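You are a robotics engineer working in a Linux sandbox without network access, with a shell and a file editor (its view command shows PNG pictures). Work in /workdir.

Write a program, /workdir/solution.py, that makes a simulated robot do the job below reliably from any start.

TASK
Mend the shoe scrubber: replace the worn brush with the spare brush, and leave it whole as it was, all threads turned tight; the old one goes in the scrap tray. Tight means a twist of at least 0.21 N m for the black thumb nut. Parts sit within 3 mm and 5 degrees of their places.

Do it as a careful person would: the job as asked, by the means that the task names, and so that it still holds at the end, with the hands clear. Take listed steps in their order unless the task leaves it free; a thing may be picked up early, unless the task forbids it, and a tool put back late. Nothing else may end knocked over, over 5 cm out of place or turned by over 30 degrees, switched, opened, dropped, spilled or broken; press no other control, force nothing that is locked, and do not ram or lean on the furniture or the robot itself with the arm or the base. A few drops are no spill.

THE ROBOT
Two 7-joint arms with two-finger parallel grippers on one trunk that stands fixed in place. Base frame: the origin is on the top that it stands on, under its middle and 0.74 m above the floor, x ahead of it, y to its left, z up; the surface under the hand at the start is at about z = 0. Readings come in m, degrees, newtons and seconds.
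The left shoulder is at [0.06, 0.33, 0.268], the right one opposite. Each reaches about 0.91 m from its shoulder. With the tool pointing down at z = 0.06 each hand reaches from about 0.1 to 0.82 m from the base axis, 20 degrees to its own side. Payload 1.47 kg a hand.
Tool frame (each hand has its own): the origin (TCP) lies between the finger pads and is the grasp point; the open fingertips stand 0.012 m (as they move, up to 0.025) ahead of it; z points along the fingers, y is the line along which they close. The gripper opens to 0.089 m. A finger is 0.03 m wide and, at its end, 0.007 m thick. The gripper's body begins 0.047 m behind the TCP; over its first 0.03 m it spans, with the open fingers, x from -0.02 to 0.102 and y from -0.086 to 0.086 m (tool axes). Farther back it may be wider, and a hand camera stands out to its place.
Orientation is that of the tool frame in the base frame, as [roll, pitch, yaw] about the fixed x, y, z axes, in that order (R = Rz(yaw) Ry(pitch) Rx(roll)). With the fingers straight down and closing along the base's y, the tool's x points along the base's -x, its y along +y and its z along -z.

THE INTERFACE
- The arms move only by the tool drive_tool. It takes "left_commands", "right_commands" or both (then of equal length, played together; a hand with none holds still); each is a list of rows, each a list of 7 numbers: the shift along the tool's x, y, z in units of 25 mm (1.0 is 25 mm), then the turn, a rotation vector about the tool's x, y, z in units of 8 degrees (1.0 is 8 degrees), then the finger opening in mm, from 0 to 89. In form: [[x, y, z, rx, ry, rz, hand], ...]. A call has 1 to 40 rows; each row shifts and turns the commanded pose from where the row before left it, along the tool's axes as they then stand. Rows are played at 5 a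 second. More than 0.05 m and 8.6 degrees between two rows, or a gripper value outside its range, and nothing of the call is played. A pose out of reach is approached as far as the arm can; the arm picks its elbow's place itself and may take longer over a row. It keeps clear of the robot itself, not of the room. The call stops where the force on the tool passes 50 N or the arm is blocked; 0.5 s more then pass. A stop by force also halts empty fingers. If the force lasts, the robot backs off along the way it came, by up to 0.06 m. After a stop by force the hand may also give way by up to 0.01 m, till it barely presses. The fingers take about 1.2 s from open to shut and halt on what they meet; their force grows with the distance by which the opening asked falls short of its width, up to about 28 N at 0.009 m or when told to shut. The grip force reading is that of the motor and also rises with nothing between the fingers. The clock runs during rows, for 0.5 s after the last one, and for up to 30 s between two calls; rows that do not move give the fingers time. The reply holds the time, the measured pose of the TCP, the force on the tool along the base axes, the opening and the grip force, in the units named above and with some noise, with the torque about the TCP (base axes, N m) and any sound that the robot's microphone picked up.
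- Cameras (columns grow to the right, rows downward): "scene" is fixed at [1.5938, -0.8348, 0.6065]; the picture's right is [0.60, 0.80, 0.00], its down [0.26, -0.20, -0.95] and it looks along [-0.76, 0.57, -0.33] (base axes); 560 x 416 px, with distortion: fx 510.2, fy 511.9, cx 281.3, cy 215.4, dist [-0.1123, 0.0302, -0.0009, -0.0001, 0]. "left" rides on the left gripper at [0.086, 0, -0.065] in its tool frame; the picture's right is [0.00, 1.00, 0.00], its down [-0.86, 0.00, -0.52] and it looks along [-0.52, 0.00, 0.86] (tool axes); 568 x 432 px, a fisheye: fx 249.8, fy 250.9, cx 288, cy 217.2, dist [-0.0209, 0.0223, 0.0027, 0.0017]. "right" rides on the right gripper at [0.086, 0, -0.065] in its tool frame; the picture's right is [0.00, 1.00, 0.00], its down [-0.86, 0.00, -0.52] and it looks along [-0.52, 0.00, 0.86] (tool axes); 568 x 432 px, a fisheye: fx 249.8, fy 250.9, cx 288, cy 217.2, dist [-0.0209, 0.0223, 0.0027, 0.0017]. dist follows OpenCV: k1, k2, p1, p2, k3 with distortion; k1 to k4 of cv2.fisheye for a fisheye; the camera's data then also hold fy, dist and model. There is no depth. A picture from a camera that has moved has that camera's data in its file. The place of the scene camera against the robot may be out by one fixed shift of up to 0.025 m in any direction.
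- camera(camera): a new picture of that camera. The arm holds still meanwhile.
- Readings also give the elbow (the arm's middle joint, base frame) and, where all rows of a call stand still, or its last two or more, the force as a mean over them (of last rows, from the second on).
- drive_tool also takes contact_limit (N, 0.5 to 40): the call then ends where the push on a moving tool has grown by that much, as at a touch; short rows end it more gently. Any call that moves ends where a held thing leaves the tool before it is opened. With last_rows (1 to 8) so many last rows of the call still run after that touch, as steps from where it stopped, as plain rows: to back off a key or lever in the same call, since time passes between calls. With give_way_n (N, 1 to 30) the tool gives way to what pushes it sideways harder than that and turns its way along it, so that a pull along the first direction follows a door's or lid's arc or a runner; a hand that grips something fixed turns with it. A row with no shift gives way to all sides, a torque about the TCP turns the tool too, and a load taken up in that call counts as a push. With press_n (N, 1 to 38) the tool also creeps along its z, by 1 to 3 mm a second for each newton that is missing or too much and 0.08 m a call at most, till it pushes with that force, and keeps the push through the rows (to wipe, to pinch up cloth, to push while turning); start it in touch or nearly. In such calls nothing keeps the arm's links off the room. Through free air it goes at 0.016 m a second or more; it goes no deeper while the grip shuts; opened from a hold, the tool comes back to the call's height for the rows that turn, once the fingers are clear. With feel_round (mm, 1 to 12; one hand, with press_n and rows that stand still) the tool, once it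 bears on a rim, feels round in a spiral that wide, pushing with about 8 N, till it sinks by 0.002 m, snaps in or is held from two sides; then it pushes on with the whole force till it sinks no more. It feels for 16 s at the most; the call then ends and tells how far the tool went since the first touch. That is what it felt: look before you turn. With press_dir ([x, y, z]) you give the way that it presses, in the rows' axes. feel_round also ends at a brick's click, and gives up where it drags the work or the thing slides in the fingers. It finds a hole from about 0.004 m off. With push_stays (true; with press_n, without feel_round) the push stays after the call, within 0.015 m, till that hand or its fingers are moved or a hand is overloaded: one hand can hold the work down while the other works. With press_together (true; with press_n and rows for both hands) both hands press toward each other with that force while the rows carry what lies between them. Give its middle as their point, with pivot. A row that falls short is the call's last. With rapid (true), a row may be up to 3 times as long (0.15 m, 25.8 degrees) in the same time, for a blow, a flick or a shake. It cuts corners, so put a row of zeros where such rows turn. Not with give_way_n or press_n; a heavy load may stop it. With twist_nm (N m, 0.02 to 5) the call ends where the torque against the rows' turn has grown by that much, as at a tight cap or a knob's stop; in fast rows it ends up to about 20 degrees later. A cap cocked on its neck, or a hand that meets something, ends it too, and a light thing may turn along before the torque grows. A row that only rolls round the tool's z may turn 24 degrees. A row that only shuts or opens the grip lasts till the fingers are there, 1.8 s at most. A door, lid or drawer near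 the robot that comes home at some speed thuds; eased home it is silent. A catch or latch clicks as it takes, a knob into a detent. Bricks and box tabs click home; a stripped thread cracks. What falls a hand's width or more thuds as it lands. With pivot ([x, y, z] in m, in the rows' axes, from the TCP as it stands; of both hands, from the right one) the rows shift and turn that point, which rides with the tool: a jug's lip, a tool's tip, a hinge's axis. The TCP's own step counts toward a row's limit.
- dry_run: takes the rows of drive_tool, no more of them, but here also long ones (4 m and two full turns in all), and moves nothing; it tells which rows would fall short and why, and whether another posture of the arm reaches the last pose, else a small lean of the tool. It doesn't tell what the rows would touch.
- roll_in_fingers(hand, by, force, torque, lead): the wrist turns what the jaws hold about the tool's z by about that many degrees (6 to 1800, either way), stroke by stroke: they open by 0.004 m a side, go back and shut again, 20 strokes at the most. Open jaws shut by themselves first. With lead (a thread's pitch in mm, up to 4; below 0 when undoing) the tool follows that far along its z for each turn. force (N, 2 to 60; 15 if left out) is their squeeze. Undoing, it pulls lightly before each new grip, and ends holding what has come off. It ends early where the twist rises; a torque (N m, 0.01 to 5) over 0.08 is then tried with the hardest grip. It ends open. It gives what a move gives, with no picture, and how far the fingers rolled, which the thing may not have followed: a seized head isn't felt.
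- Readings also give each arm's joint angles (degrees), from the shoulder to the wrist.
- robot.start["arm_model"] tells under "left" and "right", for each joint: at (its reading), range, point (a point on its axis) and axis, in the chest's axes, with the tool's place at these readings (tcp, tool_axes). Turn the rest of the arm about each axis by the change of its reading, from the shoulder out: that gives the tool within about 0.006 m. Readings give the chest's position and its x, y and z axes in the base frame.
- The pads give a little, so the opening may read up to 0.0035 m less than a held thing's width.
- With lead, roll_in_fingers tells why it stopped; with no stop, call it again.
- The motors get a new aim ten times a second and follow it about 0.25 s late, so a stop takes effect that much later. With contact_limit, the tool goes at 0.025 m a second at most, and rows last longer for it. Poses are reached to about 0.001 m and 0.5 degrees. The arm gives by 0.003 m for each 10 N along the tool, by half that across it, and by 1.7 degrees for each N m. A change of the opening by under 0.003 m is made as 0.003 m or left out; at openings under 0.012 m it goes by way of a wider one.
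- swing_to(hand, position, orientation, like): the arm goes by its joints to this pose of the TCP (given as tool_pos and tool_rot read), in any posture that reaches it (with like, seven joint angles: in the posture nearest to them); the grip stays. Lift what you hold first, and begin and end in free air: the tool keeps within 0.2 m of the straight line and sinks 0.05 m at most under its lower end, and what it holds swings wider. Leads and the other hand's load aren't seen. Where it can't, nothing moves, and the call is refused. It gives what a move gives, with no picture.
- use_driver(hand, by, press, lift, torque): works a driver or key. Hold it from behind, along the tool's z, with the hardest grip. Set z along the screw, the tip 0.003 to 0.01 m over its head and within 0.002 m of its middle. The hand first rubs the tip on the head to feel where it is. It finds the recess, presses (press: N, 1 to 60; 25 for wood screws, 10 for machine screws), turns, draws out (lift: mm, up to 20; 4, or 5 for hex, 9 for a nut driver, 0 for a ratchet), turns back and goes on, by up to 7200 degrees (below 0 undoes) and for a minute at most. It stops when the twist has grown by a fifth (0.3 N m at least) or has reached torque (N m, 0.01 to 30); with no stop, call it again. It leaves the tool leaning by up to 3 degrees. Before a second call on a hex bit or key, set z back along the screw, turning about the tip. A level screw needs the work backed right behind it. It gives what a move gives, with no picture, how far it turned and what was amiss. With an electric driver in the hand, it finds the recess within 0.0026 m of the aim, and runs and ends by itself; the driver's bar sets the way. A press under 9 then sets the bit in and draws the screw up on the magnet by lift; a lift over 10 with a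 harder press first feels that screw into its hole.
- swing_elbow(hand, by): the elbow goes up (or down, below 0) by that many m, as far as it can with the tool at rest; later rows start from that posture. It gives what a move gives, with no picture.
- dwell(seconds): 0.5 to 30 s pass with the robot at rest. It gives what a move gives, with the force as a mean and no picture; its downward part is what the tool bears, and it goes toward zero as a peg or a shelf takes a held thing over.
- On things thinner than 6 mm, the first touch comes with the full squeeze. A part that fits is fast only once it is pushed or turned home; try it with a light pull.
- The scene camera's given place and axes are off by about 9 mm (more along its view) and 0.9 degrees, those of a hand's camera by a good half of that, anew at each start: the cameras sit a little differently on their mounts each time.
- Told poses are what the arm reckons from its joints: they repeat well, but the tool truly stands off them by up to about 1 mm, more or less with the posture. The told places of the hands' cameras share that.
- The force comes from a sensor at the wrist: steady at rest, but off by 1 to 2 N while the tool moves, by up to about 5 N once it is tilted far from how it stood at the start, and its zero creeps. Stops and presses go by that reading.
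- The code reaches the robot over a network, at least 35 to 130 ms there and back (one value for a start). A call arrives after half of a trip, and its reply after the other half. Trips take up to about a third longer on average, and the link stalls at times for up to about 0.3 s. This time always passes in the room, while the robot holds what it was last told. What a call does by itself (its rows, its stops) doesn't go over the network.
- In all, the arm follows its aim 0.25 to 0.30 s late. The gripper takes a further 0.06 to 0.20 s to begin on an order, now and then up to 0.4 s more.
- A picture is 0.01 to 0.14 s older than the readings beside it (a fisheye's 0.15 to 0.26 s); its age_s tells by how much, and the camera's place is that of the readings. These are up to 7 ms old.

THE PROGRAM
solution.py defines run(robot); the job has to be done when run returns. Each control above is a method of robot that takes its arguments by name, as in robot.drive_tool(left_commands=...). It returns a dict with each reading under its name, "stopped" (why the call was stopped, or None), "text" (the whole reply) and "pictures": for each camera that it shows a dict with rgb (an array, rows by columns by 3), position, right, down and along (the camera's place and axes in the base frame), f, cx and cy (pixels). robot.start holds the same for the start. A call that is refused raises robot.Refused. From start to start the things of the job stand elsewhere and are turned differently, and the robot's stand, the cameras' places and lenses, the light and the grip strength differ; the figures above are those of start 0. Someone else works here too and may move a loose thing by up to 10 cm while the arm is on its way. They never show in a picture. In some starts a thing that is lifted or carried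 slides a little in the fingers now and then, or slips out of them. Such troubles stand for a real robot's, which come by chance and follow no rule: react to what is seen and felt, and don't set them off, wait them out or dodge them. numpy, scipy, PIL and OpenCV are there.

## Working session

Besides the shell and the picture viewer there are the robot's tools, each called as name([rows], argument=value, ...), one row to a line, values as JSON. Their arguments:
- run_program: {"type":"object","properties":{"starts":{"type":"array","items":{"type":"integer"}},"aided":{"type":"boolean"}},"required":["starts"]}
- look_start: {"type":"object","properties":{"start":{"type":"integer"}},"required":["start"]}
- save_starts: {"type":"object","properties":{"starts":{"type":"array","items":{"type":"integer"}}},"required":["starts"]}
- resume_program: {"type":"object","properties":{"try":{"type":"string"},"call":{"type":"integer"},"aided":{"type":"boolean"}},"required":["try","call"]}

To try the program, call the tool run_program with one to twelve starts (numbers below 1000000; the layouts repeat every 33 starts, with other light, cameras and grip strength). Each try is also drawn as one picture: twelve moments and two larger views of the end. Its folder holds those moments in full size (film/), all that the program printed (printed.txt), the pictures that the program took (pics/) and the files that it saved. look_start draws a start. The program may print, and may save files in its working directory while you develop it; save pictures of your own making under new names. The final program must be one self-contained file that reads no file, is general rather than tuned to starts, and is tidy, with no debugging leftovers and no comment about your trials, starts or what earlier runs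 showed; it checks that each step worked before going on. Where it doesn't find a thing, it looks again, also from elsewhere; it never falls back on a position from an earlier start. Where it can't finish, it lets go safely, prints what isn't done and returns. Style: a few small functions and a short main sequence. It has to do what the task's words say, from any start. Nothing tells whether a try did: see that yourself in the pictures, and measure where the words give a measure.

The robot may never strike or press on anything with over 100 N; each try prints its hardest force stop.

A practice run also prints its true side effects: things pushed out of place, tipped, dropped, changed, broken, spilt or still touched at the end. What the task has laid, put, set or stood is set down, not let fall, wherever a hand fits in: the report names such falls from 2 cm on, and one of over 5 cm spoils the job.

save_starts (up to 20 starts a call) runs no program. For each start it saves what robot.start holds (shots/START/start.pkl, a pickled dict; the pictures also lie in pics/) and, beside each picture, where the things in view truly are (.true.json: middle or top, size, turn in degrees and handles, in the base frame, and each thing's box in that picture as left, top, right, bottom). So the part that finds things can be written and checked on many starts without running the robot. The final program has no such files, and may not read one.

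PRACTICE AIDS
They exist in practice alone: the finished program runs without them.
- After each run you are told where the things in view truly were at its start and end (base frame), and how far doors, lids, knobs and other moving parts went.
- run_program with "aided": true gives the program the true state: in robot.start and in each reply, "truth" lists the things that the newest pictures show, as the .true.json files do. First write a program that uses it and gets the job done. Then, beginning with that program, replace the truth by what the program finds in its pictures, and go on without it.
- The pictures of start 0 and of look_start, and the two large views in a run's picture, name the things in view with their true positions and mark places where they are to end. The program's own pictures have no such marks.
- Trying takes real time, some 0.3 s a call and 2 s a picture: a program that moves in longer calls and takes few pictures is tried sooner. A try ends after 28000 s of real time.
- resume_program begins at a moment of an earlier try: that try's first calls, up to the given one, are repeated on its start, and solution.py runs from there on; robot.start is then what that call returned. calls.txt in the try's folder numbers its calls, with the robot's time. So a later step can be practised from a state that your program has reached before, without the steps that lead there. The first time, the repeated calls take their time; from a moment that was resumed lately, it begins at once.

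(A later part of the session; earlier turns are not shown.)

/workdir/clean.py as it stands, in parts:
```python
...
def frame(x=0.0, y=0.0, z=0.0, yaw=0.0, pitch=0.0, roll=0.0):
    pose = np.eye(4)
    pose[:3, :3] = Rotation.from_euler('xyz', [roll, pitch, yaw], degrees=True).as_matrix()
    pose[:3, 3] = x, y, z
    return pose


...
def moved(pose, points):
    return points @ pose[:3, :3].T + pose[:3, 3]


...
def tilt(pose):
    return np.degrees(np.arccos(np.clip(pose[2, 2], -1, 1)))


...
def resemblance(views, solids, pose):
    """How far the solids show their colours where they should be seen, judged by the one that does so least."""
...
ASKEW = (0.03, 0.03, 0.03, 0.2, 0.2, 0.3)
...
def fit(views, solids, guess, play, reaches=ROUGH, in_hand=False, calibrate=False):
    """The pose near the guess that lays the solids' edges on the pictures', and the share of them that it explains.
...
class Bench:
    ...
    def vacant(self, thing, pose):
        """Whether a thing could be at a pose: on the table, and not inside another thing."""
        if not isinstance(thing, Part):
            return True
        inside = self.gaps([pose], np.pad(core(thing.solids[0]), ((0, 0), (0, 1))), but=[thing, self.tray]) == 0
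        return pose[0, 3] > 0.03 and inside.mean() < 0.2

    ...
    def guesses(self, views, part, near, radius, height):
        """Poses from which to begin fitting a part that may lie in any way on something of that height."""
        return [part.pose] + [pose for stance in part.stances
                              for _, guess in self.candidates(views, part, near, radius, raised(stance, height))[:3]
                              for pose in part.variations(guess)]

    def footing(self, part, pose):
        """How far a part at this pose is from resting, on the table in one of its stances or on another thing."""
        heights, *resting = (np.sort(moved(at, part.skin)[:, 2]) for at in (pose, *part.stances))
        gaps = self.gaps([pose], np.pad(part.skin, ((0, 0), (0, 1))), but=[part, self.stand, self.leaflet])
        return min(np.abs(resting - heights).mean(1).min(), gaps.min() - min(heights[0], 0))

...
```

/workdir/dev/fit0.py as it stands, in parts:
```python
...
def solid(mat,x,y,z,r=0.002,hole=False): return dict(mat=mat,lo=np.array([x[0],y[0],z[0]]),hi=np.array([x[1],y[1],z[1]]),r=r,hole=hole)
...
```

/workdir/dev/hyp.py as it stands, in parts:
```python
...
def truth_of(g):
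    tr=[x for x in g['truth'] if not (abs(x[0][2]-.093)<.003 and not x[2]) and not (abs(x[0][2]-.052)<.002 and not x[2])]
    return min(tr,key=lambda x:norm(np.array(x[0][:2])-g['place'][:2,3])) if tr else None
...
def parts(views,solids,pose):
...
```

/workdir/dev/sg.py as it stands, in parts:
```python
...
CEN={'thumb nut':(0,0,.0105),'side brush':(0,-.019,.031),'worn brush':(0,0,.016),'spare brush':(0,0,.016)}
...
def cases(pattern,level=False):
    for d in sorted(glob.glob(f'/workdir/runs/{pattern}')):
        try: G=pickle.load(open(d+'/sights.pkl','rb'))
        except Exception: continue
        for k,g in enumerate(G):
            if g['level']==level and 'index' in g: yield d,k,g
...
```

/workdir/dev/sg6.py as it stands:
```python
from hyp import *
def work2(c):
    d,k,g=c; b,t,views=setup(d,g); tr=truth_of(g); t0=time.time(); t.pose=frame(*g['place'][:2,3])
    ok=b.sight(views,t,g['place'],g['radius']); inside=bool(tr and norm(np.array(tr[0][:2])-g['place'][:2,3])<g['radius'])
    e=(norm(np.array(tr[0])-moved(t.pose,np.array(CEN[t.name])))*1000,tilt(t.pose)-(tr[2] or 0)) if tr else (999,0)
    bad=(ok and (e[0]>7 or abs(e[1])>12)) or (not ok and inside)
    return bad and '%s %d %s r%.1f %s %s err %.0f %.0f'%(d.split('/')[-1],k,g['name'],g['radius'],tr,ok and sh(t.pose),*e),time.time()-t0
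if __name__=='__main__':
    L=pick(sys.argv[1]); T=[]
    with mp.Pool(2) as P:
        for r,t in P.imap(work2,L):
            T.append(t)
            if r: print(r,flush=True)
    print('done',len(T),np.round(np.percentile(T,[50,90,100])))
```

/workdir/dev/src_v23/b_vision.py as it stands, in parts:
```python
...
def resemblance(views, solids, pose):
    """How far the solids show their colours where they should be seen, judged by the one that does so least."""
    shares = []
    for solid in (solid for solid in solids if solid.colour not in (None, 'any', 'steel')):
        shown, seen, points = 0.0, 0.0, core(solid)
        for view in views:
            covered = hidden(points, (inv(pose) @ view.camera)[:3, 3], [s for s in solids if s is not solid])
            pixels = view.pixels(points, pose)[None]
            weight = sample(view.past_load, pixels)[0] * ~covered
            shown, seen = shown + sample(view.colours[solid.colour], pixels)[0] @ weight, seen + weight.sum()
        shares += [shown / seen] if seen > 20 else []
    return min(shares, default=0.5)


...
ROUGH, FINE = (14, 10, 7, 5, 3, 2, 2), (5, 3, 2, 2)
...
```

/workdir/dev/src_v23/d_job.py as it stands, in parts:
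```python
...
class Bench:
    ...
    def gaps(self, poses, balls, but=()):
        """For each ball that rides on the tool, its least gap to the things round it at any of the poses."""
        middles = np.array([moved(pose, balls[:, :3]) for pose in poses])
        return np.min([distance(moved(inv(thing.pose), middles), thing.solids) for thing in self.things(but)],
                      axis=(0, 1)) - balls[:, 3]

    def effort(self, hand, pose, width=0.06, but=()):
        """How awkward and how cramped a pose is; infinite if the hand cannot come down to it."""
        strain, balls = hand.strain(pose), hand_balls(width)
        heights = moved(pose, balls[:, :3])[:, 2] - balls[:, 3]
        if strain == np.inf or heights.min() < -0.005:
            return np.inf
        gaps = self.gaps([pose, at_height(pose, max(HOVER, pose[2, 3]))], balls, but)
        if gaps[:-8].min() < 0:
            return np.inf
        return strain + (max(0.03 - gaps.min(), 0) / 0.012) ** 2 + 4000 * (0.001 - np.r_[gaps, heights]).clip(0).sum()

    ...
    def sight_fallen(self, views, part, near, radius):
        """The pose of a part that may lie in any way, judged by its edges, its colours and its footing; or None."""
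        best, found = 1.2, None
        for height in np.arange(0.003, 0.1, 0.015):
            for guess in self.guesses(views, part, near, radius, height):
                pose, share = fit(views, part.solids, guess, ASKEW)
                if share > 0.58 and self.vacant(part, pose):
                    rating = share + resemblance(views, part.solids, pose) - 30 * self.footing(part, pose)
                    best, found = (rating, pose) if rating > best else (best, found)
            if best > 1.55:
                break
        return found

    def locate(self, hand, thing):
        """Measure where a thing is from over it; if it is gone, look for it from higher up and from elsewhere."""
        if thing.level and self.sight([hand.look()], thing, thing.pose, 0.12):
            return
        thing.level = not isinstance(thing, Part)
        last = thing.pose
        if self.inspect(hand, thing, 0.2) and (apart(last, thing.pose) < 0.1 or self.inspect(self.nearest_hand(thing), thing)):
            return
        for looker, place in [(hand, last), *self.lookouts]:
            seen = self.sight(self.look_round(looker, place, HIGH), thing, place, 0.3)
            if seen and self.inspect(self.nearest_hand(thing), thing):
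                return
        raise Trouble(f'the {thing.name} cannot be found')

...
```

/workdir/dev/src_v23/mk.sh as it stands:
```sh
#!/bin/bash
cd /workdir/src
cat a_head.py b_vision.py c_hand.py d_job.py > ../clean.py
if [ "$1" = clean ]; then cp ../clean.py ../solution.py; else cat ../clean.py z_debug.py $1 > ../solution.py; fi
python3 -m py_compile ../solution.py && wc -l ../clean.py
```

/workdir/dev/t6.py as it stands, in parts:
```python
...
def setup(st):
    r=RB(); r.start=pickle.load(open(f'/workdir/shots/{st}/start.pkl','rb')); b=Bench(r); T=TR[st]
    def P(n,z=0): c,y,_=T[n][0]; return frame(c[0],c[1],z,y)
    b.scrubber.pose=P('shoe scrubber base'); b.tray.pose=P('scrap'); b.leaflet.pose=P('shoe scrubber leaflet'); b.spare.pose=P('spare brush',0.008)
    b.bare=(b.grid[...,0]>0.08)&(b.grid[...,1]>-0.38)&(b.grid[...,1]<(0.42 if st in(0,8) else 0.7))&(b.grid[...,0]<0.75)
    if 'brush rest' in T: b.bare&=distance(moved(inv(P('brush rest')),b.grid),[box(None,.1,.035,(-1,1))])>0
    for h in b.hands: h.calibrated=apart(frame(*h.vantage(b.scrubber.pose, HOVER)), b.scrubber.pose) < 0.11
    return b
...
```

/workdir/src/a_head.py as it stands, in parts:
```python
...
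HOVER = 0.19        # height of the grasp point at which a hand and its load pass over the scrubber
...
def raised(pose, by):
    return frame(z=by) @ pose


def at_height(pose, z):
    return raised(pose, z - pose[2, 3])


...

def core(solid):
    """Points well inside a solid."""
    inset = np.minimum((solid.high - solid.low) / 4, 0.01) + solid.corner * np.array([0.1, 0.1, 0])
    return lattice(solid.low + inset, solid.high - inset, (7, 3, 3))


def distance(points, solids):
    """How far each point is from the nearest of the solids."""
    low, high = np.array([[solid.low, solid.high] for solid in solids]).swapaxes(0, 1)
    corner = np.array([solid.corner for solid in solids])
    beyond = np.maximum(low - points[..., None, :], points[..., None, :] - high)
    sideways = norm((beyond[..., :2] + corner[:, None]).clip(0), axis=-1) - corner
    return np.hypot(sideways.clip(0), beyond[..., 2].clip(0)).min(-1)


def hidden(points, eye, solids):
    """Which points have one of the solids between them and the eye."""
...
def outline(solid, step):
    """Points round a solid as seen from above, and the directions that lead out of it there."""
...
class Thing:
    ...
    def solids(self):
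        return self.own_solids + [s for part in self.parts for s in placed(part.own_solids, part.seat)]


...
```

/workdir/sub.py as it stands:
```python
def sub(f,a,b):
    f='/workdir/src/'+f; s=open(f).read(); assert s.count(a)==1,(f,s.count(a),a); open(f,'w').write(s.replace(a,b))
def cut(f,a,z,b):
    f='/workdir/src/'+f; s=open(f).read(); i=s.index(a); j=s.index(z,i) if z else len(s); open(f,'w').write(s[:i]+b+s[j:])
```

View /workdir/v/a.png

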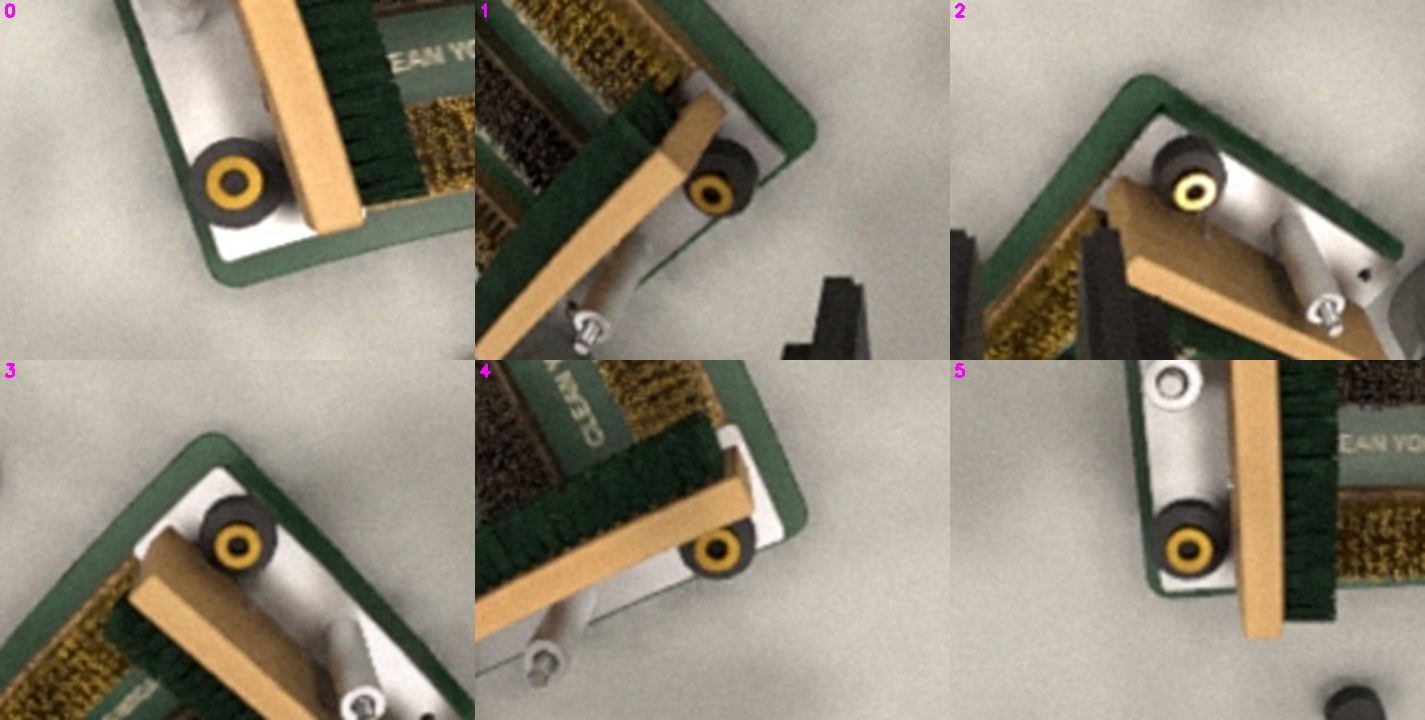

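```bash
cd /workdir/dev; python3 - <<'EOF' 2>/dev/null
from hyp import *
for d,k,g in list(cases('024_start19'))+[c for c in cases('017_start9') if c[1] in (26,27,30)]:
    if 'nut' not in g['name'] or not g['truth']: continue
    tr=truth_of(g)
    if not tr or tr[0][2]<0.03: tr=max(g['truth'],key=lambda x:x[0][2] if x[0][2]<.08 else 0)
    if tr[0][2]<0.03: continue
    b,t,views=setup(d,g); c=np.array(tr[0]); out=[]
    for p in b.guesses(views,t,frame(*c[:2]),0.02,0.018):
        q,s=fit(views,t.solids,p,ASKEW)
        if norm(moved(q,np.array(CEN[t.name]))-c)<.006 and abs(tilt(q)-tr[2])<15: out.append((s,q))
    if not out: print(k,'none'); continue
    s,q=max(out,key=lambda x:x[0])
    print(d[-7:],k,g['radius'],'s%.2f'%s,{c:'%.0f/%.0f'%v for c,v in parts(views,t.solids,q).items()},'f%.1f'%(b.footing(t,q)*1000),b.vacant(t,q),[round(fit([v],t.solids,q,(1e-5,)*6,(2,))[1],2) for v in views],[round(float(resemblance([v],t.solids,q)),2) for v in views])
EOF
```

```text
start19 3 0.2 s0.63 {'black': '34/42', 'brass': '125/189'} f0.0 True [np.float64(0.75), np.float64(0.59), np.float64(0.55)] [0.61, 0.74, 0.37]
start19 4 0.2 s0.63 {'black': '5/23', 'brass': '155/189'} f1.6 True [np.float64(0.75), np.float64(0.64), np.float64(0.55)] [0.82, 0.82, 0.82]
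start19 5 0.3 s0.69 {'black': '0/10', 'brass': '189/189'} f1.2 True [np.float64(0.65), np.float64(0.68), np.float64(0.72)] [1.0, 1.0, 1.0]
start19 6 0.05 s0.62 {'black': '6/23', 'brass': '161/189'} f0.9 True [np.float64(0.7), np.float64(0.61), np.float64(0.57)] [0.84, 0.91, 0.8]
7 none
start19 8 0.3 s0.66 {'black': '25/53', 'brass': '99/126'} f2.0 True [np.float64(0.5), np.float64(0.65), np.float64(0.69)] [0.5, 0.57, 0.41]
start19 9 0.3 s0.46 {'black': '3/49', 'brass': '181/189'} f0.5 True [np.float64(0.64), np.float64(0.61), np.float64(0.14)] [0.98, 1.0, 0.0]
10 none
11 none
12 none
13 none
_start9 26 0.1 s0.75 {'black': '101/168', 'brass': '128/133'} f0.0 True [np.float64(0.82), np.float64(0.95), np.float64(0.35)] [0.9, 0.98, 0.0]
_start9 27 0.1 s0.74 {'black': '103/168', 'brass': '128/133'} f0.0 True [np.float64(0.44), np.float64(0.9), np.float64(0.82)] [0.0, 0.99, 0.96]
_start9 30 0.3 s0.51 {'black': '18/78', 'brass': '120/126'} f0.0 True [np.float64(0.52), np.float64(0.5), 0.0] [0.33, 0.17, 0.5]
```

```bash
cd /workdir/src; PYTHONPATH=.. python3 - <<'EOF'
from sub import *
cut('a_head.py','''def core(solid):''','''def distance(''','''def core(solid):
    """Points a little way inside a solid, all round it."""
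    edge, normals = outline(solid, 0.018)
    return np.array([[*point, z] for point in edge - 0.003 * normals for z in np.linspace(solid.low[2], solid.high[2], 5)[1:-1]])


''')
sub('b_vision.py','if seen > 20 else','if seen > 15 else')
cut('d_job.py','''        """The pose of a part that may lie in any way, judged''','''    def locate(''','''        """The best rated pose of a part that may lie in any way, or None."""
        best, found = 1.2, None
        for height in np.arange(0.003, 0.1, 0.015):
            for guess in self.guesses(views, part, near, radius, height):
                rating, pose = self.rate(views, part, guess)
                best, found = (rating, pose) if rating > best else (best, found)
            if best > 1.55:
                break
        return found

    def rate(self, views, part, guess):
        """Fit a fallen part and judge that by its edges, colours and footing. A view that the scrubber blocks is left out."""
        pose, share = fit(views, part.solids, guess, ASKEW)
        if share > 0.4:
            inside = moved(inv(self.scrubber.pose) @ pose, core(part.solids[0]))
            blocked = [hidden(inside, (inv(self.scrubber.pose) @ view.camera)[:3, 3], self.scrubber.solids).mean() for view in views]
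            if max(blocked) > 0.25:
                views = [views[k] for k in np.argsort(blocked)[:-1]]
                pose, share = fit(views, part.solids, pose, ASKEW, FINE)
        if share < 0.58 or not self.vacant(part, pose):
            return 0, pose
        return share + resemblance(views, part.solids, pose) - 30 * self.footing(part, pose), pose

''')
sub('d_job.py',"gaps = self.gaps([pose, at_height(pose, max(HOVER, pose[2, 3]))], balls, but)","gaps = self.gaps([pose, raised(pose, 0.03), at_height(pose, max(HOVER, pose[2, 3]))], balls, but)")
sub('d_job.py',"4000 * (0.001 - np.r_[gaps, heights]).clip(0).sum()","4000 * np.r_[0.003 - gaps, 0.001 - heights].clip(0).sum()")
EOF
./mk.sh p13.py; cd ../dev; sed -i 's/^    return min(tr,key=lambda x:norm(np.array(x\[0\]\[:2\])-g\[.place.\]\[:2,3\])) if tr else None/    tw=[(g["state"]["poses"][i]) for i in (6,7,8,9) if i!=g["index"] and i not in g["state"]["parts"] and g["state"]["poses"][i] is not None and (i<8)==(g["index"]<8) and g["index"]>5]\n    tr=[x for x in tr if all(norm(np.array(x[0][:2])-p[:2,3])>0.025 for p in tw)]\n&/' hyp.py; OMP_NUM_THREADS=1 OPENBLAS_NUM_THREADS=1 nohup python3 sg6.py "*" > sg6.log 2>/dev/null & sleep 575; cat /workdir/dev/sg6.log | cut -c1-150
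```

```text
1299 ../clean.py
016_start2 11 side brush r0.3 ([0.668, 0.349, 0.032], -81.0, 97) (365 200 29|46 -3 132) err 304 -51
016_start2 13 side brush r0.3 ([0.668, 0.349, 0.032], -81.0, 97) False err 303 -97
016_start3 10 worn brush r0.3 ([0.102, -0.09, 0.016], -109.0, 0) False err 189 0
017_start10 29 side brush r0.3 ([0.281, 0.369, 0.031], -57.0, 171) False err 166 -171
017_start10 30 side brush r0.3 ([0.281, 0.369, 0.031], -57.0, 171) False err 84 -171
017_start10 31 side brush r0.3 ([0.281, 0.369, 0.031], -57.0, 171) (220 -24 108|158 0 -4) err 394 -13
021_start11 21 thumb nut r0.2 ([0.411, -0.078, 0.015], 90.0, 90) False err 133 -90
021_start11 36 side brush r0.3 ([0.288, -0.107, 0.031], 92.0, 171) False err 114 -171
021_start11 39 side brush r0.3 ([0.288, -0.107, 0.031], 92.0, 171) (384 371 17|58 -1 -76) err 473 -113
021_start11 53 side brush r0.3 ([0.288, -0.107, 0.031], 92.0, 171) False err 150 -171
021_start11 56 side brush r0.2 ([0.288, -0.107, 0.031], 92.0, 171) False err 162 -171
```

```bash
cd /workdir/dev; pgrep -f sg6.py | wc -l; for i in $(seq 100); do grep -q done sg6.log && break; pgrep -f sg6.py >/dev/null || break; sleep 5; done; tail -n +12 sg6.log | cut -c1-150
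```

```text
3
021_start12 28 side brush r0.2 ([0.225, 0.082, 0.089], -84.0, 80) (350 380 32|71 12 93) err 345 -9
021_start12 30 side brush r0.2 ([0.225, 0.082, 0.089], -84.0, 80) False err 71 -80
021_start13 21 thumb nut r0.2 ([0.478, -0.009, 0.015], -150.0, 90) (474 -2 12|78 -3 32) err 2 -12
023_start13 8 spare brush r0.3 ([0.367, 0.217, 0.018], -20.0, 96) (295 -14 30|32 -0 62) err 245 -64
023_start13 47 side brush r0.3 ([0.402, -0.041, 0.032], -69.0, 64) (413 -69 49|85 -2 -160) err 3 21
023_start14 23 side brush r0.2 ([0.449, -0.04, 0.031], -8.0, 95) (483 -48 24|-108 0 81) err 3 13
023_start14 24 side brush r0.3 ([0.449, -0.04, 0.031], -8.0, 95) (487 -43 2|2 0 -98) err 18 -93
023_start14 25 side brush r0.1 ([0.449, -0.04, 0.031], -8.0, 95) False err 44 -95
023_start14 27 side brush r0.3 ([0.449, -0.04, 0.031], -8.0, 95) (191 96 50|-6 -2 18) err 286 -89
023_start14 30 side brush r0.1 ([0.449, -0.04, 0.031], -8.0, 95) False err 43 -95
023_start15 15 thumb nut r0.2 ([0.239, 0.279, 0.011], -73.0, 0) (240 276 -0|18 -4 -143) err 2 18
023_start15 23 thumb nut r0.2 ([0.59, 0.464, 0.013], 155.0, 47) (589 462 -0|2 -3 -0) err 4 -44
023_start16 17 thumb nut r0.2 ([0.349, 0.202, 0.015], -23.0, 92) (347 195 13|78 -5 160) err 3 -14
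024_start17 12 worn brush r0.2 ([0.261, 0.476, 0.018], 3.0, 96) False err 6 -96
024_start17 31 side brush r0.2 ([0.528, -0.254, 0.031], 19.0, 171) False err 157 -171
024_start17 32 side brush r0.1 ([0.528, -0.254, 0.031], 19.0, 171) False err 19 -171
024_start18 22 spare brush r0.2 ([0.407, 0.348, 0.03], -17.0, 17) (179 113 29|41 3 91) err 320 24
024_start19 4 thumb nut r0.2 ([0.25, -0.024, 0.036], 157.0, 180) (246 -21 20|23 -3 55) err 6 -157
024_start19 5 thumb nut r0.3 ([0.25, -0.024, 0.036], 157.0, 180) False err 26 -180
024_start19 8 thumb nut r0.3 ([0.25, -0.024, 0.036], 157.0, 180) (241 -19 25|48 2 50) err 5 -132
024_start19 10 thumb nut r0.3 ([0.25, -0.024, 0.036], 157.0, 180) (263 -31 15|-3 -5 0) err 17 -174
024_start20 5 thumb nut r0.3 ([0.584, 0.379, 0.015], -43.0, 90) False err 225 -90
done 252 [ 4. 28. 38.]
```

```bash
cd /workdir/src; wc -l *.py; cat a_head.py
```

```text
  331 a_head.py
  238 b_vision.py
  164 c_hand.py
  566 d_job.py
   33 p10.py
   31 p11.py
   31 p12.py
   24 p13.py
   14 p9.py
   65 z_debug.py
 1497 total
"""Mend the shoe scrubber: take it apart, swap the worn brush for the spare one, and screw it together again.

Things are found by matching their shapes to the hand cameras' pictures. Lengths are in metres, angles in degrees.
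"""
from collections import namedtuple
from itertools import product

import cv2
import numpy as np
from numpy.linalg import inv, norm
from scipy import ndimage
from scipy.spatial.transform import Rotation

HOVER = 0.19        # height of the grasp point at which a hand and its load pass over the scrubber
HIGH = 0.36         # height at which they pass over the leaflet too
LEAD = 0.00125      # rise of the thumb nuts' thread in one turn
TIGHT = 0.33        # N m, comfortably over the 0.21 asked for
ROLL = 23.5         # turn of the wrist in one row of a stroke
STIFFNESS = 6000    # N for each metre that the tool is pushed aside
MOST_LEAN = 55      # how far the hand can lean over without touching the table
TRIES = 8
STILL = np.zeros(6)


class Trouble(Exception):
    """The job cannot be finished."""


class Mishap(Trouble):
    """A step went wrong in a way that another try may put right."""


# ---------------------------------------------------------------- poses

def frame(x=0.0, y=0.0, z=0.0, yaw=0.0, pitch=0.0, roll=0.0):
    pose = np.eye(4)
    pose[:3, :3] = Rotation.from_euler('xyz', [roll, pitch, yaw], degrees=True).as_matrix()
    pose[:3, 3] = x, y, z
    return pose


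def downward(x, y, z, facing, lean=0.0):
    """A tool pose with the fingers down and the camera looking towards `facing`."""
    return frame(x, y, z, facing, 180 + lean)


def nudge(vector):
    pose = frame(*vector[:3])
    pose[:3, :3] = Rotation.from_rotvec(vector[3:]).as_matrix()
    return pose


def change(pose, goal):
    """The shift and the rotation vector that lead from a pose to a goal, in the pose's own axes."""
    step = inv(pose) @ goal
    return np.r_[step[:3, 3], Rotation.from_matrix(step[:3, :3]).as_rotvec()]


def raised(pose, by):
    return frame(z=by) @ pose


def at_height(pose, z):
    return raised(pose, z - pose[2, 3])


def drawn_back(tool, by):
    """A tool pose shifted upwards along the jaws' faces, so that the fingers clear what is between them."""
    up = tool[2, :3] * [1, 0, 1]
    return tool @ frame(*(by * up / norm(up)))


def slipped_out(tool):
    """A tool pose shifted back along the table, so that a part set down askew sinks off the lower finger."""
    return frame(*(-0.05 * abs(tool[2, 1]) * tool[:2, 2])) @ tool


def moved(pose, points):
    return points @ pose[:3, :3].T + pose[:3, 3]


def heading(pose):
    return np.degrees(np.arctan2(-pose[0, 1], pose[1, 1]))


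def tilt(pose):
    return np.degrees(np.arccos(np.clip(pose[2, 2], -1, 1)))


def apart(a, b):
    return norm(a[:2, 3] - b[:2, 3])


def wrap(angle):
    return (angle + 180) % 360 - 180


# ---------------------------------------------------------------- shapes

Solid = namedtuple('Solid', 'colour low high corner hole')


def box(colour, x, y, z, corner=0.002, hole=False):
    """An upright box with rounded corners. Its colour is None if its outline is of no use, 'any' if it has none."""
    x, y = (np.sort(side) if np.ndim(side) else (-side, side) for side in (x, y))
    return Solid(colour, np.array([x[0], y[0], z[0]]), np.array([x[1], y[1], z[1]]), corner, hole)


def disc(colour, x, y, radius, z, hole=False):
    return box(colour, (x - radius, x + radius), (y - radius, y + radius), z, radius, hole)


def placed(solids, pose):
    """The upright boxes round solids that are brought to a pose."""
    corners = [moved(pose, lattice(solid.low, solid.high, (2, 2, 2))) for solid in solids]
    return [solid._replace(low=points.min(0), high=points.max(0), corner=solid.corner if tilt(pose) < 1 else 0)
            for solid, points in zip(solids, corners)]


def lattice(low, high, counts):
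    axes = [np.linspace(a, b, n) for a, b, n in zip(low, high, counts)]
    return np.stack(np.meshgrid(*axes, indexing='ij'), -1).reshape(-1, len(axes))


def core(solid):
    """Points a little way inside a solid, all round it."""
    edge, normals = outline(solid, 0.018)
    return np.array([[*point, z] for point in edge - 0.003 * normals for z in np.linspace(solid.low[2], solid.high[2], 5)[1:-1]])


def distance(points, solids):
    """How far each point is from the nearest of the solids."""
    low, high = np.array([[solid.low, solid.high] for solid in solids]).swapaxes(0, 1)
    corner = np.array([solid.corner for solid in solids])
    beyond = np.maximum(low - points[..., None, :], points[..., None, :] - high)
    sideways = norm((beyond[..., :2] + corner[:, None]).clip(0), axis=-1) - corner
    return np.hypot(sideways.clip(0), beyond[..., 2].clip(0)).min(-1)


def hidden(points, eye, solids):
    """Which points have one of the solids between them and the eye."""
    ray = eye - points + 1e-9
    covered = np.zeros(len(points), bool)
    for solid in solids:
        if not solid.hole:
            a, b = (solid.low - points) / ray, (solid.high - points) / ray
            covered |= np.minimum(a, b).max(1).clip(0) < np.maximum(a, b).min(1).clip(None, 1)
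    return covered


def outline(solid, step):
    """Points round a solid as seen from above, and the directions that lead out of it there."""
    middle, half = (solid.low + solid.high)[:2] / 2, (solid.high - solid.low)[:2] / 2 - solid.corner
    points, normals = [], []
    if solid.corner > 0.003:
        count = 4 * max(3, round(2.4 * solid.corner / step))
        for angle in (np.arange(count) + 0.5) * 2 * np.pi / count:
            normals.append(np.array([np.cos(angle), np.sin(angle)]))
            points.append(np.sign(normals[-1]) * half)
    for normal in np.array([[1.0, 0], [-1, 0], [0, 1], [0, -1]]):
        along = np.abs(normal[::-1]) * half
        count = int(2 * norm(along) / step)
        for share in (np.arange(count) + 0.5) / max(count, 1):
            normals.append(normal)
            points.append(normal * half + (2 * share - 1) * along)
    normals = np.reshape(normals, (-1, 2))
    return middle + np.reshape(points, (-1, 2)) + normals * solid.corner, normals


def sole_brush(bristles):
    return [box('wood', 0.088, 0.0182, (0, 0.0115), 0.005),
            box(bristles, 0.063, 0.016, (0.014, 0.029 if bristles == 'yellow' else 0.026)),
            *(disc('any', x, 0, 0.0038, (0, 0.0115), hole=True) for x in (-0.077, 0.077))]


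def fingers(width):
    """The gripper as its own camera sees it."""
    tip = np.interp(width, [0.02, 0.045, 0.06, 0.075, 0.089], [0.025, 0.0233, 0.021, 0.017, 0.0123])
    jaw = width / 2
    spans = [((jaw - 0.002, jaw + 0.012), (-0.045, 0.002)), ((jaw, jaw + 0.028), (-0.06, -0.018)),
             ((0.02, jaw + 0.04), (-0.1, -0.045))]
    return [box(None, (-0.04, 0.037), 0.012, (-0.1, -0.045)),
            *(box(None, (-0.04, 0.043), (0.012 * side, 0.06 * side), (-0.1, -0.045)) for side in (1, -1)),
            *(box(None, 0.018, side * np.array(y), tip + np.array(z)) for y, z in spans for side in (1, -1))]


def hand_balls(width=0.06):
    """The room that the hand needs, as balls (x, y, z, radius). The last eight are the fingertips."""
    body = [[0, 0, -0.11, 0.055], [0, 0, -0.2, 0.06], [0.085, 0, -0.075, 0.028], [0.05, 0, -0.1, 0.035]]
    finger = [(0, 0.015, -0.025, 0.018), (0, 0.03, -0.055, 0.018),
              *((x, 0.004, z, 0.005) for x in (-0.011, 0.011) for z in (0, 0.018))]
    return np.array(body + [[x, side * (width / 2 + y), z, radius] for x, y, z, radius in finger for side in (1, -1)])


BASE = [box('green', 0.13, 0.108, (0, 0.0044), 0.012),
        *(box(None, (0.094 * side, 0.122 * side), 0.095, (0.007, 0.021)) for side in (1, -1)),
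        *(disc(None, 0.108 * side, 0, 0.004, (0.021, 0.096)) for side in (1, -1)),
        *placed(sole_brush('yellow'), frame(0, 0.074, 0.007)), *placed(sole_brush('yellow'), frame(0, -0.074, 0.007))]
SIDE_BRUSH = [box('wood', 0.092, (-0.0321, -0.0182), (0.003, 0.0575)), box('steel', 0.095, (-0.041, 0.0138), (0, 0.0028)),
              box('moss', 0.085, (-0.052, -0.0321), (0.025, 0.055)), disc(None, 0, 0, 0.008, (0.003, 0.062)),
              *(disc('any', x, 0, 0.0043, (0, 0.0028), hole=True) for x in (-0.0702, 0.0702))]
NUT = [disc('black', 0, 0, 0.0159, (0.0066, 0.0192)), disc('brass', 0, 0, 0.008, (0, 0.0066))]
TRAY = [box('red', 0.118, 0.058, (0, 0.034), 0.01)]
LEAFLET = [box(None, 0.21, (-0.097 + 0.466 * z, 0.097), (z, z + 0.045)) for z in np.arange(0, 0.26, 0.045)]
STAND = [box(None, (-0.1, 0.055), 0.045, (0, 0.12)), box(None, (-0.1, 0.01), 0.025, (0.12, 1)),
         *(disc(None, 0.06, y, 0.06, (0, 0.33)) for y in (-0.33, 0.33))]
NUT_WIDTH = 0.031
STUD_TOP = 0.096
NUT_SEAT = 0.083
THREAD_TOP = 0.091      # height of a nut's foot where it begins to take the thread


def colour_marks(solids):
    """Points that show each solid's colour from above (weight over 0) and points beside it that do not.

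    Steel has the table's colour: it is known by being plain up to a sharp edge, and counts only if it lies on top.
    """
    marks = []
    top = max(solids, key=lambda solid: solid.high[2] - solid.hole)
    colours = {solid.colour for solid in solids if solid.colour != 'steel' or solid is top} - {None, 'any'}
    for colour in sorted(colours):
        own = [solid for solid in solids if solid.colour == colour]
        on, beside = [], []
        for solid in own:
            counts = np.clip((solid.high - solid.low)[:2] / 0.01, 2, 12).astype(int)
            edge, normals = outline(solid, 0.025)
            inset = 0.004 + solid.corner / 4
            for group, flat in ((on, lattice(solid.low[:2] + inset, solid.high[:2] - inset, counts)),
                                (beside, edge + (0.0005 if colour == 'steel' else 0.009) * normals)):
                points = np.c_[flat, np.full(len(flat), solid.high[2] + 1e-4)]
                group.extend(points[~hidden(points, np.array([0, 0, 9.0]), solids)])
        for group, sign in ((on, 1), (beside, -1)):
            marks += [(point, colour, sign / len(group) / len(colours)) for point in group]
    return marks


def leaflet_marks():
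    """The pictures printed on the leaflet's leaning face, and the white paper round each of them."""
    pictures = [*((u, 0.192, 0.042, 0.036) for u in (-0.137, -0.04, 0.058, 0.155)),
                (-0.148, 0.053, 0.045, 0.04), (-0.035, 0.07, 0.055, 0.055), (0.128, 0.07, 0.068, 0.072)]
    marks = []
    for u, v, wide, tall in pictures:
        face = frame(0, -0.097, 0, roll=65) @ frame(u, v)
        corner = np.array([wide, tall, 0])
        for reach, sign in ((0.25, -1), (1, 1)):
            points = moved(face, lattice(-reach * corner, reach * corner, (2, 2, 1)))
            marks += [(point, 'pale', sign / 4 / len(pictures)) for point in points]
    return marks


class Thing:
    def __init__(self, name, solids, turns=(0, 180)):
        self.name, self.own_solids, self.turns = name, solids, turns    # it looks the same after each of the turns
        self.pose = None
        self.level = True       # known to stand upright and flat
        self.parts = []

    @property
    def solids(self):
        return self.own_solids + [s for part in self.parts for s in placed(part.own_solids, part.seat)]


# A way to grip a part. A makeshift one only serves to set it down, tipped so that it rights itself, and take it anew.
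Grasp = namedtuple('Grasp', 'pose width makeshift tipped', defaults=(False, np.eye(4)))


class Part(Thing):
    """A loose part: its seat on the scrubber, how far over that it meets its pins or stud, how it may lie and be gripped."""

    def __init__(self, name, solids, turns, seat, entry, rolls, grasps):
        super().__init__(name, solids, turns)
        self.seat, self.entry, self.grasps = seat, entry, grasps
        self.threaded = solids is NUT
        self.skin = np.array([[*point, z] for solid in solids if not solid.hole
                              for point in outline(solid, 0.012)[0] for z in (solid.low[2], solid.high[2])])
        self.stances = [self.resting(frame(roll=roll)) for roll in rolls]

    def variations(self, pose):
        """Turns of a pose that the part's colours do not tell apart."""
        middle = frame(*moved(pose, self.skin).mean(0))
        if self.threaded:
            return [middle @ frame(yaw=yaw) @ inv(middle) @ pose for yaw in range(0, 360, 45 if 1 < tilt(pose) < 179 else 360)]
        axis = pose[:3, 0]
        return [middle @ nudge(np.r_[0, 0, 0, pitch * np.cross([0, 0, 1], axis)]) @ inv(middle) @ pose for pitch in (0, -0.2, 0.2)]

    def resting(self, turned):
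        """The pose at which the part, so turned, touches the table."""
        return raised(turned, -moved(turned, self.skin)[:, 2].min())


def makeshift_brush_grasps(roll, y, z, width, offsets):
    """For a brush that lies rolled over by an angle; the fingertips reach to (y, z) of its cross-section."""
    tipped = frame(roll=roll - np.clip(roll, -MOST_LEAN, MOST_LEAN))
    holds = [downward(along, 0, 0.005 * (lean != 0), turn, lean) @ frame(z=-0.023)
             for along, turn, lean in product(offsets, (0, 180), (0, -30, 30))]
    return [Grasp(frame(0, y, z, roll=-roll) @ hold, width, True, tipped) for hold in holds]


def makeshift_nut_grasps(turn):
    return [Grasp(downward(0, 0, 0.013, turn, lean) @ frame(x=shift, z=-0.02), NUT_WIDTH, True,
                  frame(pitch=min(MOST_LEAN - lean, 0)) @ frame(yaw=-turn))
            for lean in range(30, 181, 30) for shift in ((-0.008,) if lean > 120 else (0, -0.01, 0.01))]


def make_nut(yaw):
    turns = range(0, 360, 30)
    grasps = [grasp for turn in turns for grasp in (Grasp(downward(0, 0, 0.028, turn), NUT_WIDTH), *makeshift_nut_grasps(turn))]
    return Part('thumb nut', NUT, turns, frame(yaw=yaw) @ frame(0.108, 0, NUT_SEAT), 0.005, (0, 47, 90, 180), grasps)


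def make_side_brush(yaw):
    """It is gripped across its foot and bristles; if it lies on its bristles, by the sleeve, which lets it be stood up."""
    by_sleeve = frame(0, 0.0128, 0.0495, roll=-40)
    ways = [(0, -0.022, 0.031, 0.061, [0]), (0, -0.035, 0.031, 0.034, [-0.035, 0.035]),
            (90, -0.016, 0.031, 0.062, [0]), (-95, -0.012, 0.029, 0.059, [0, -0.035, 0.035]),
            (173, -0.0136, 0.02, 0.055, [0, -0.035, 0.035])]
    grasps = [*(Grasp(downward(0, -0.022, 0.054, turn), 0.061) for turn in (0, 180)),
              *(Grasp(by_sleeve @ downward(0, 0, 0, turn), 0.017, True, frame(roll=-6)) for turn in (90, -90)),
              *(grasp for way in ways for grasp in makeshift_brush_grasps(*way))]
    return Part('side brush', SIDE_BRUSH, (0,), frame(yaw=yaw) @ frame(0.108, 0, 0.021, -90), STUD_TOP - 0.021,
                (0, 64, 90, -95, 173), grasps)


def make_sole_brush(name, bristles):
    """It is gripped near its middle. The worn one may also be taken by one end with the hand leaning, which reaches farther."""
    holds = [(0.015, 0), (0.06, 35)] if bristles == 'brown' else [(0.015, 0)]
    ways = [(0, 0, 0.004, 0.036), (90, 0, 0.015, 0.03), (-90, 0, 0.015, 0.03), (180, 0, 0.012, 0.036), (-180, 0, 0.012, 0.036)]
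    grasps = [*(Grasp(frame(yaw=turn) @ downward(x, 0, 0.027, 0, lean), 0.036) for x, lean in holds for turn in (0, 180)),
              *(grasp for way in ways for grasp in makeshift_brush_grasps(*way, [0, -0.05, 0.05]))]
    return Part(name, sole_brush(bristles), (0, 180), frame(0, 0, 0.007), 0.011, (0, 96, -96, 180), grasps)
```

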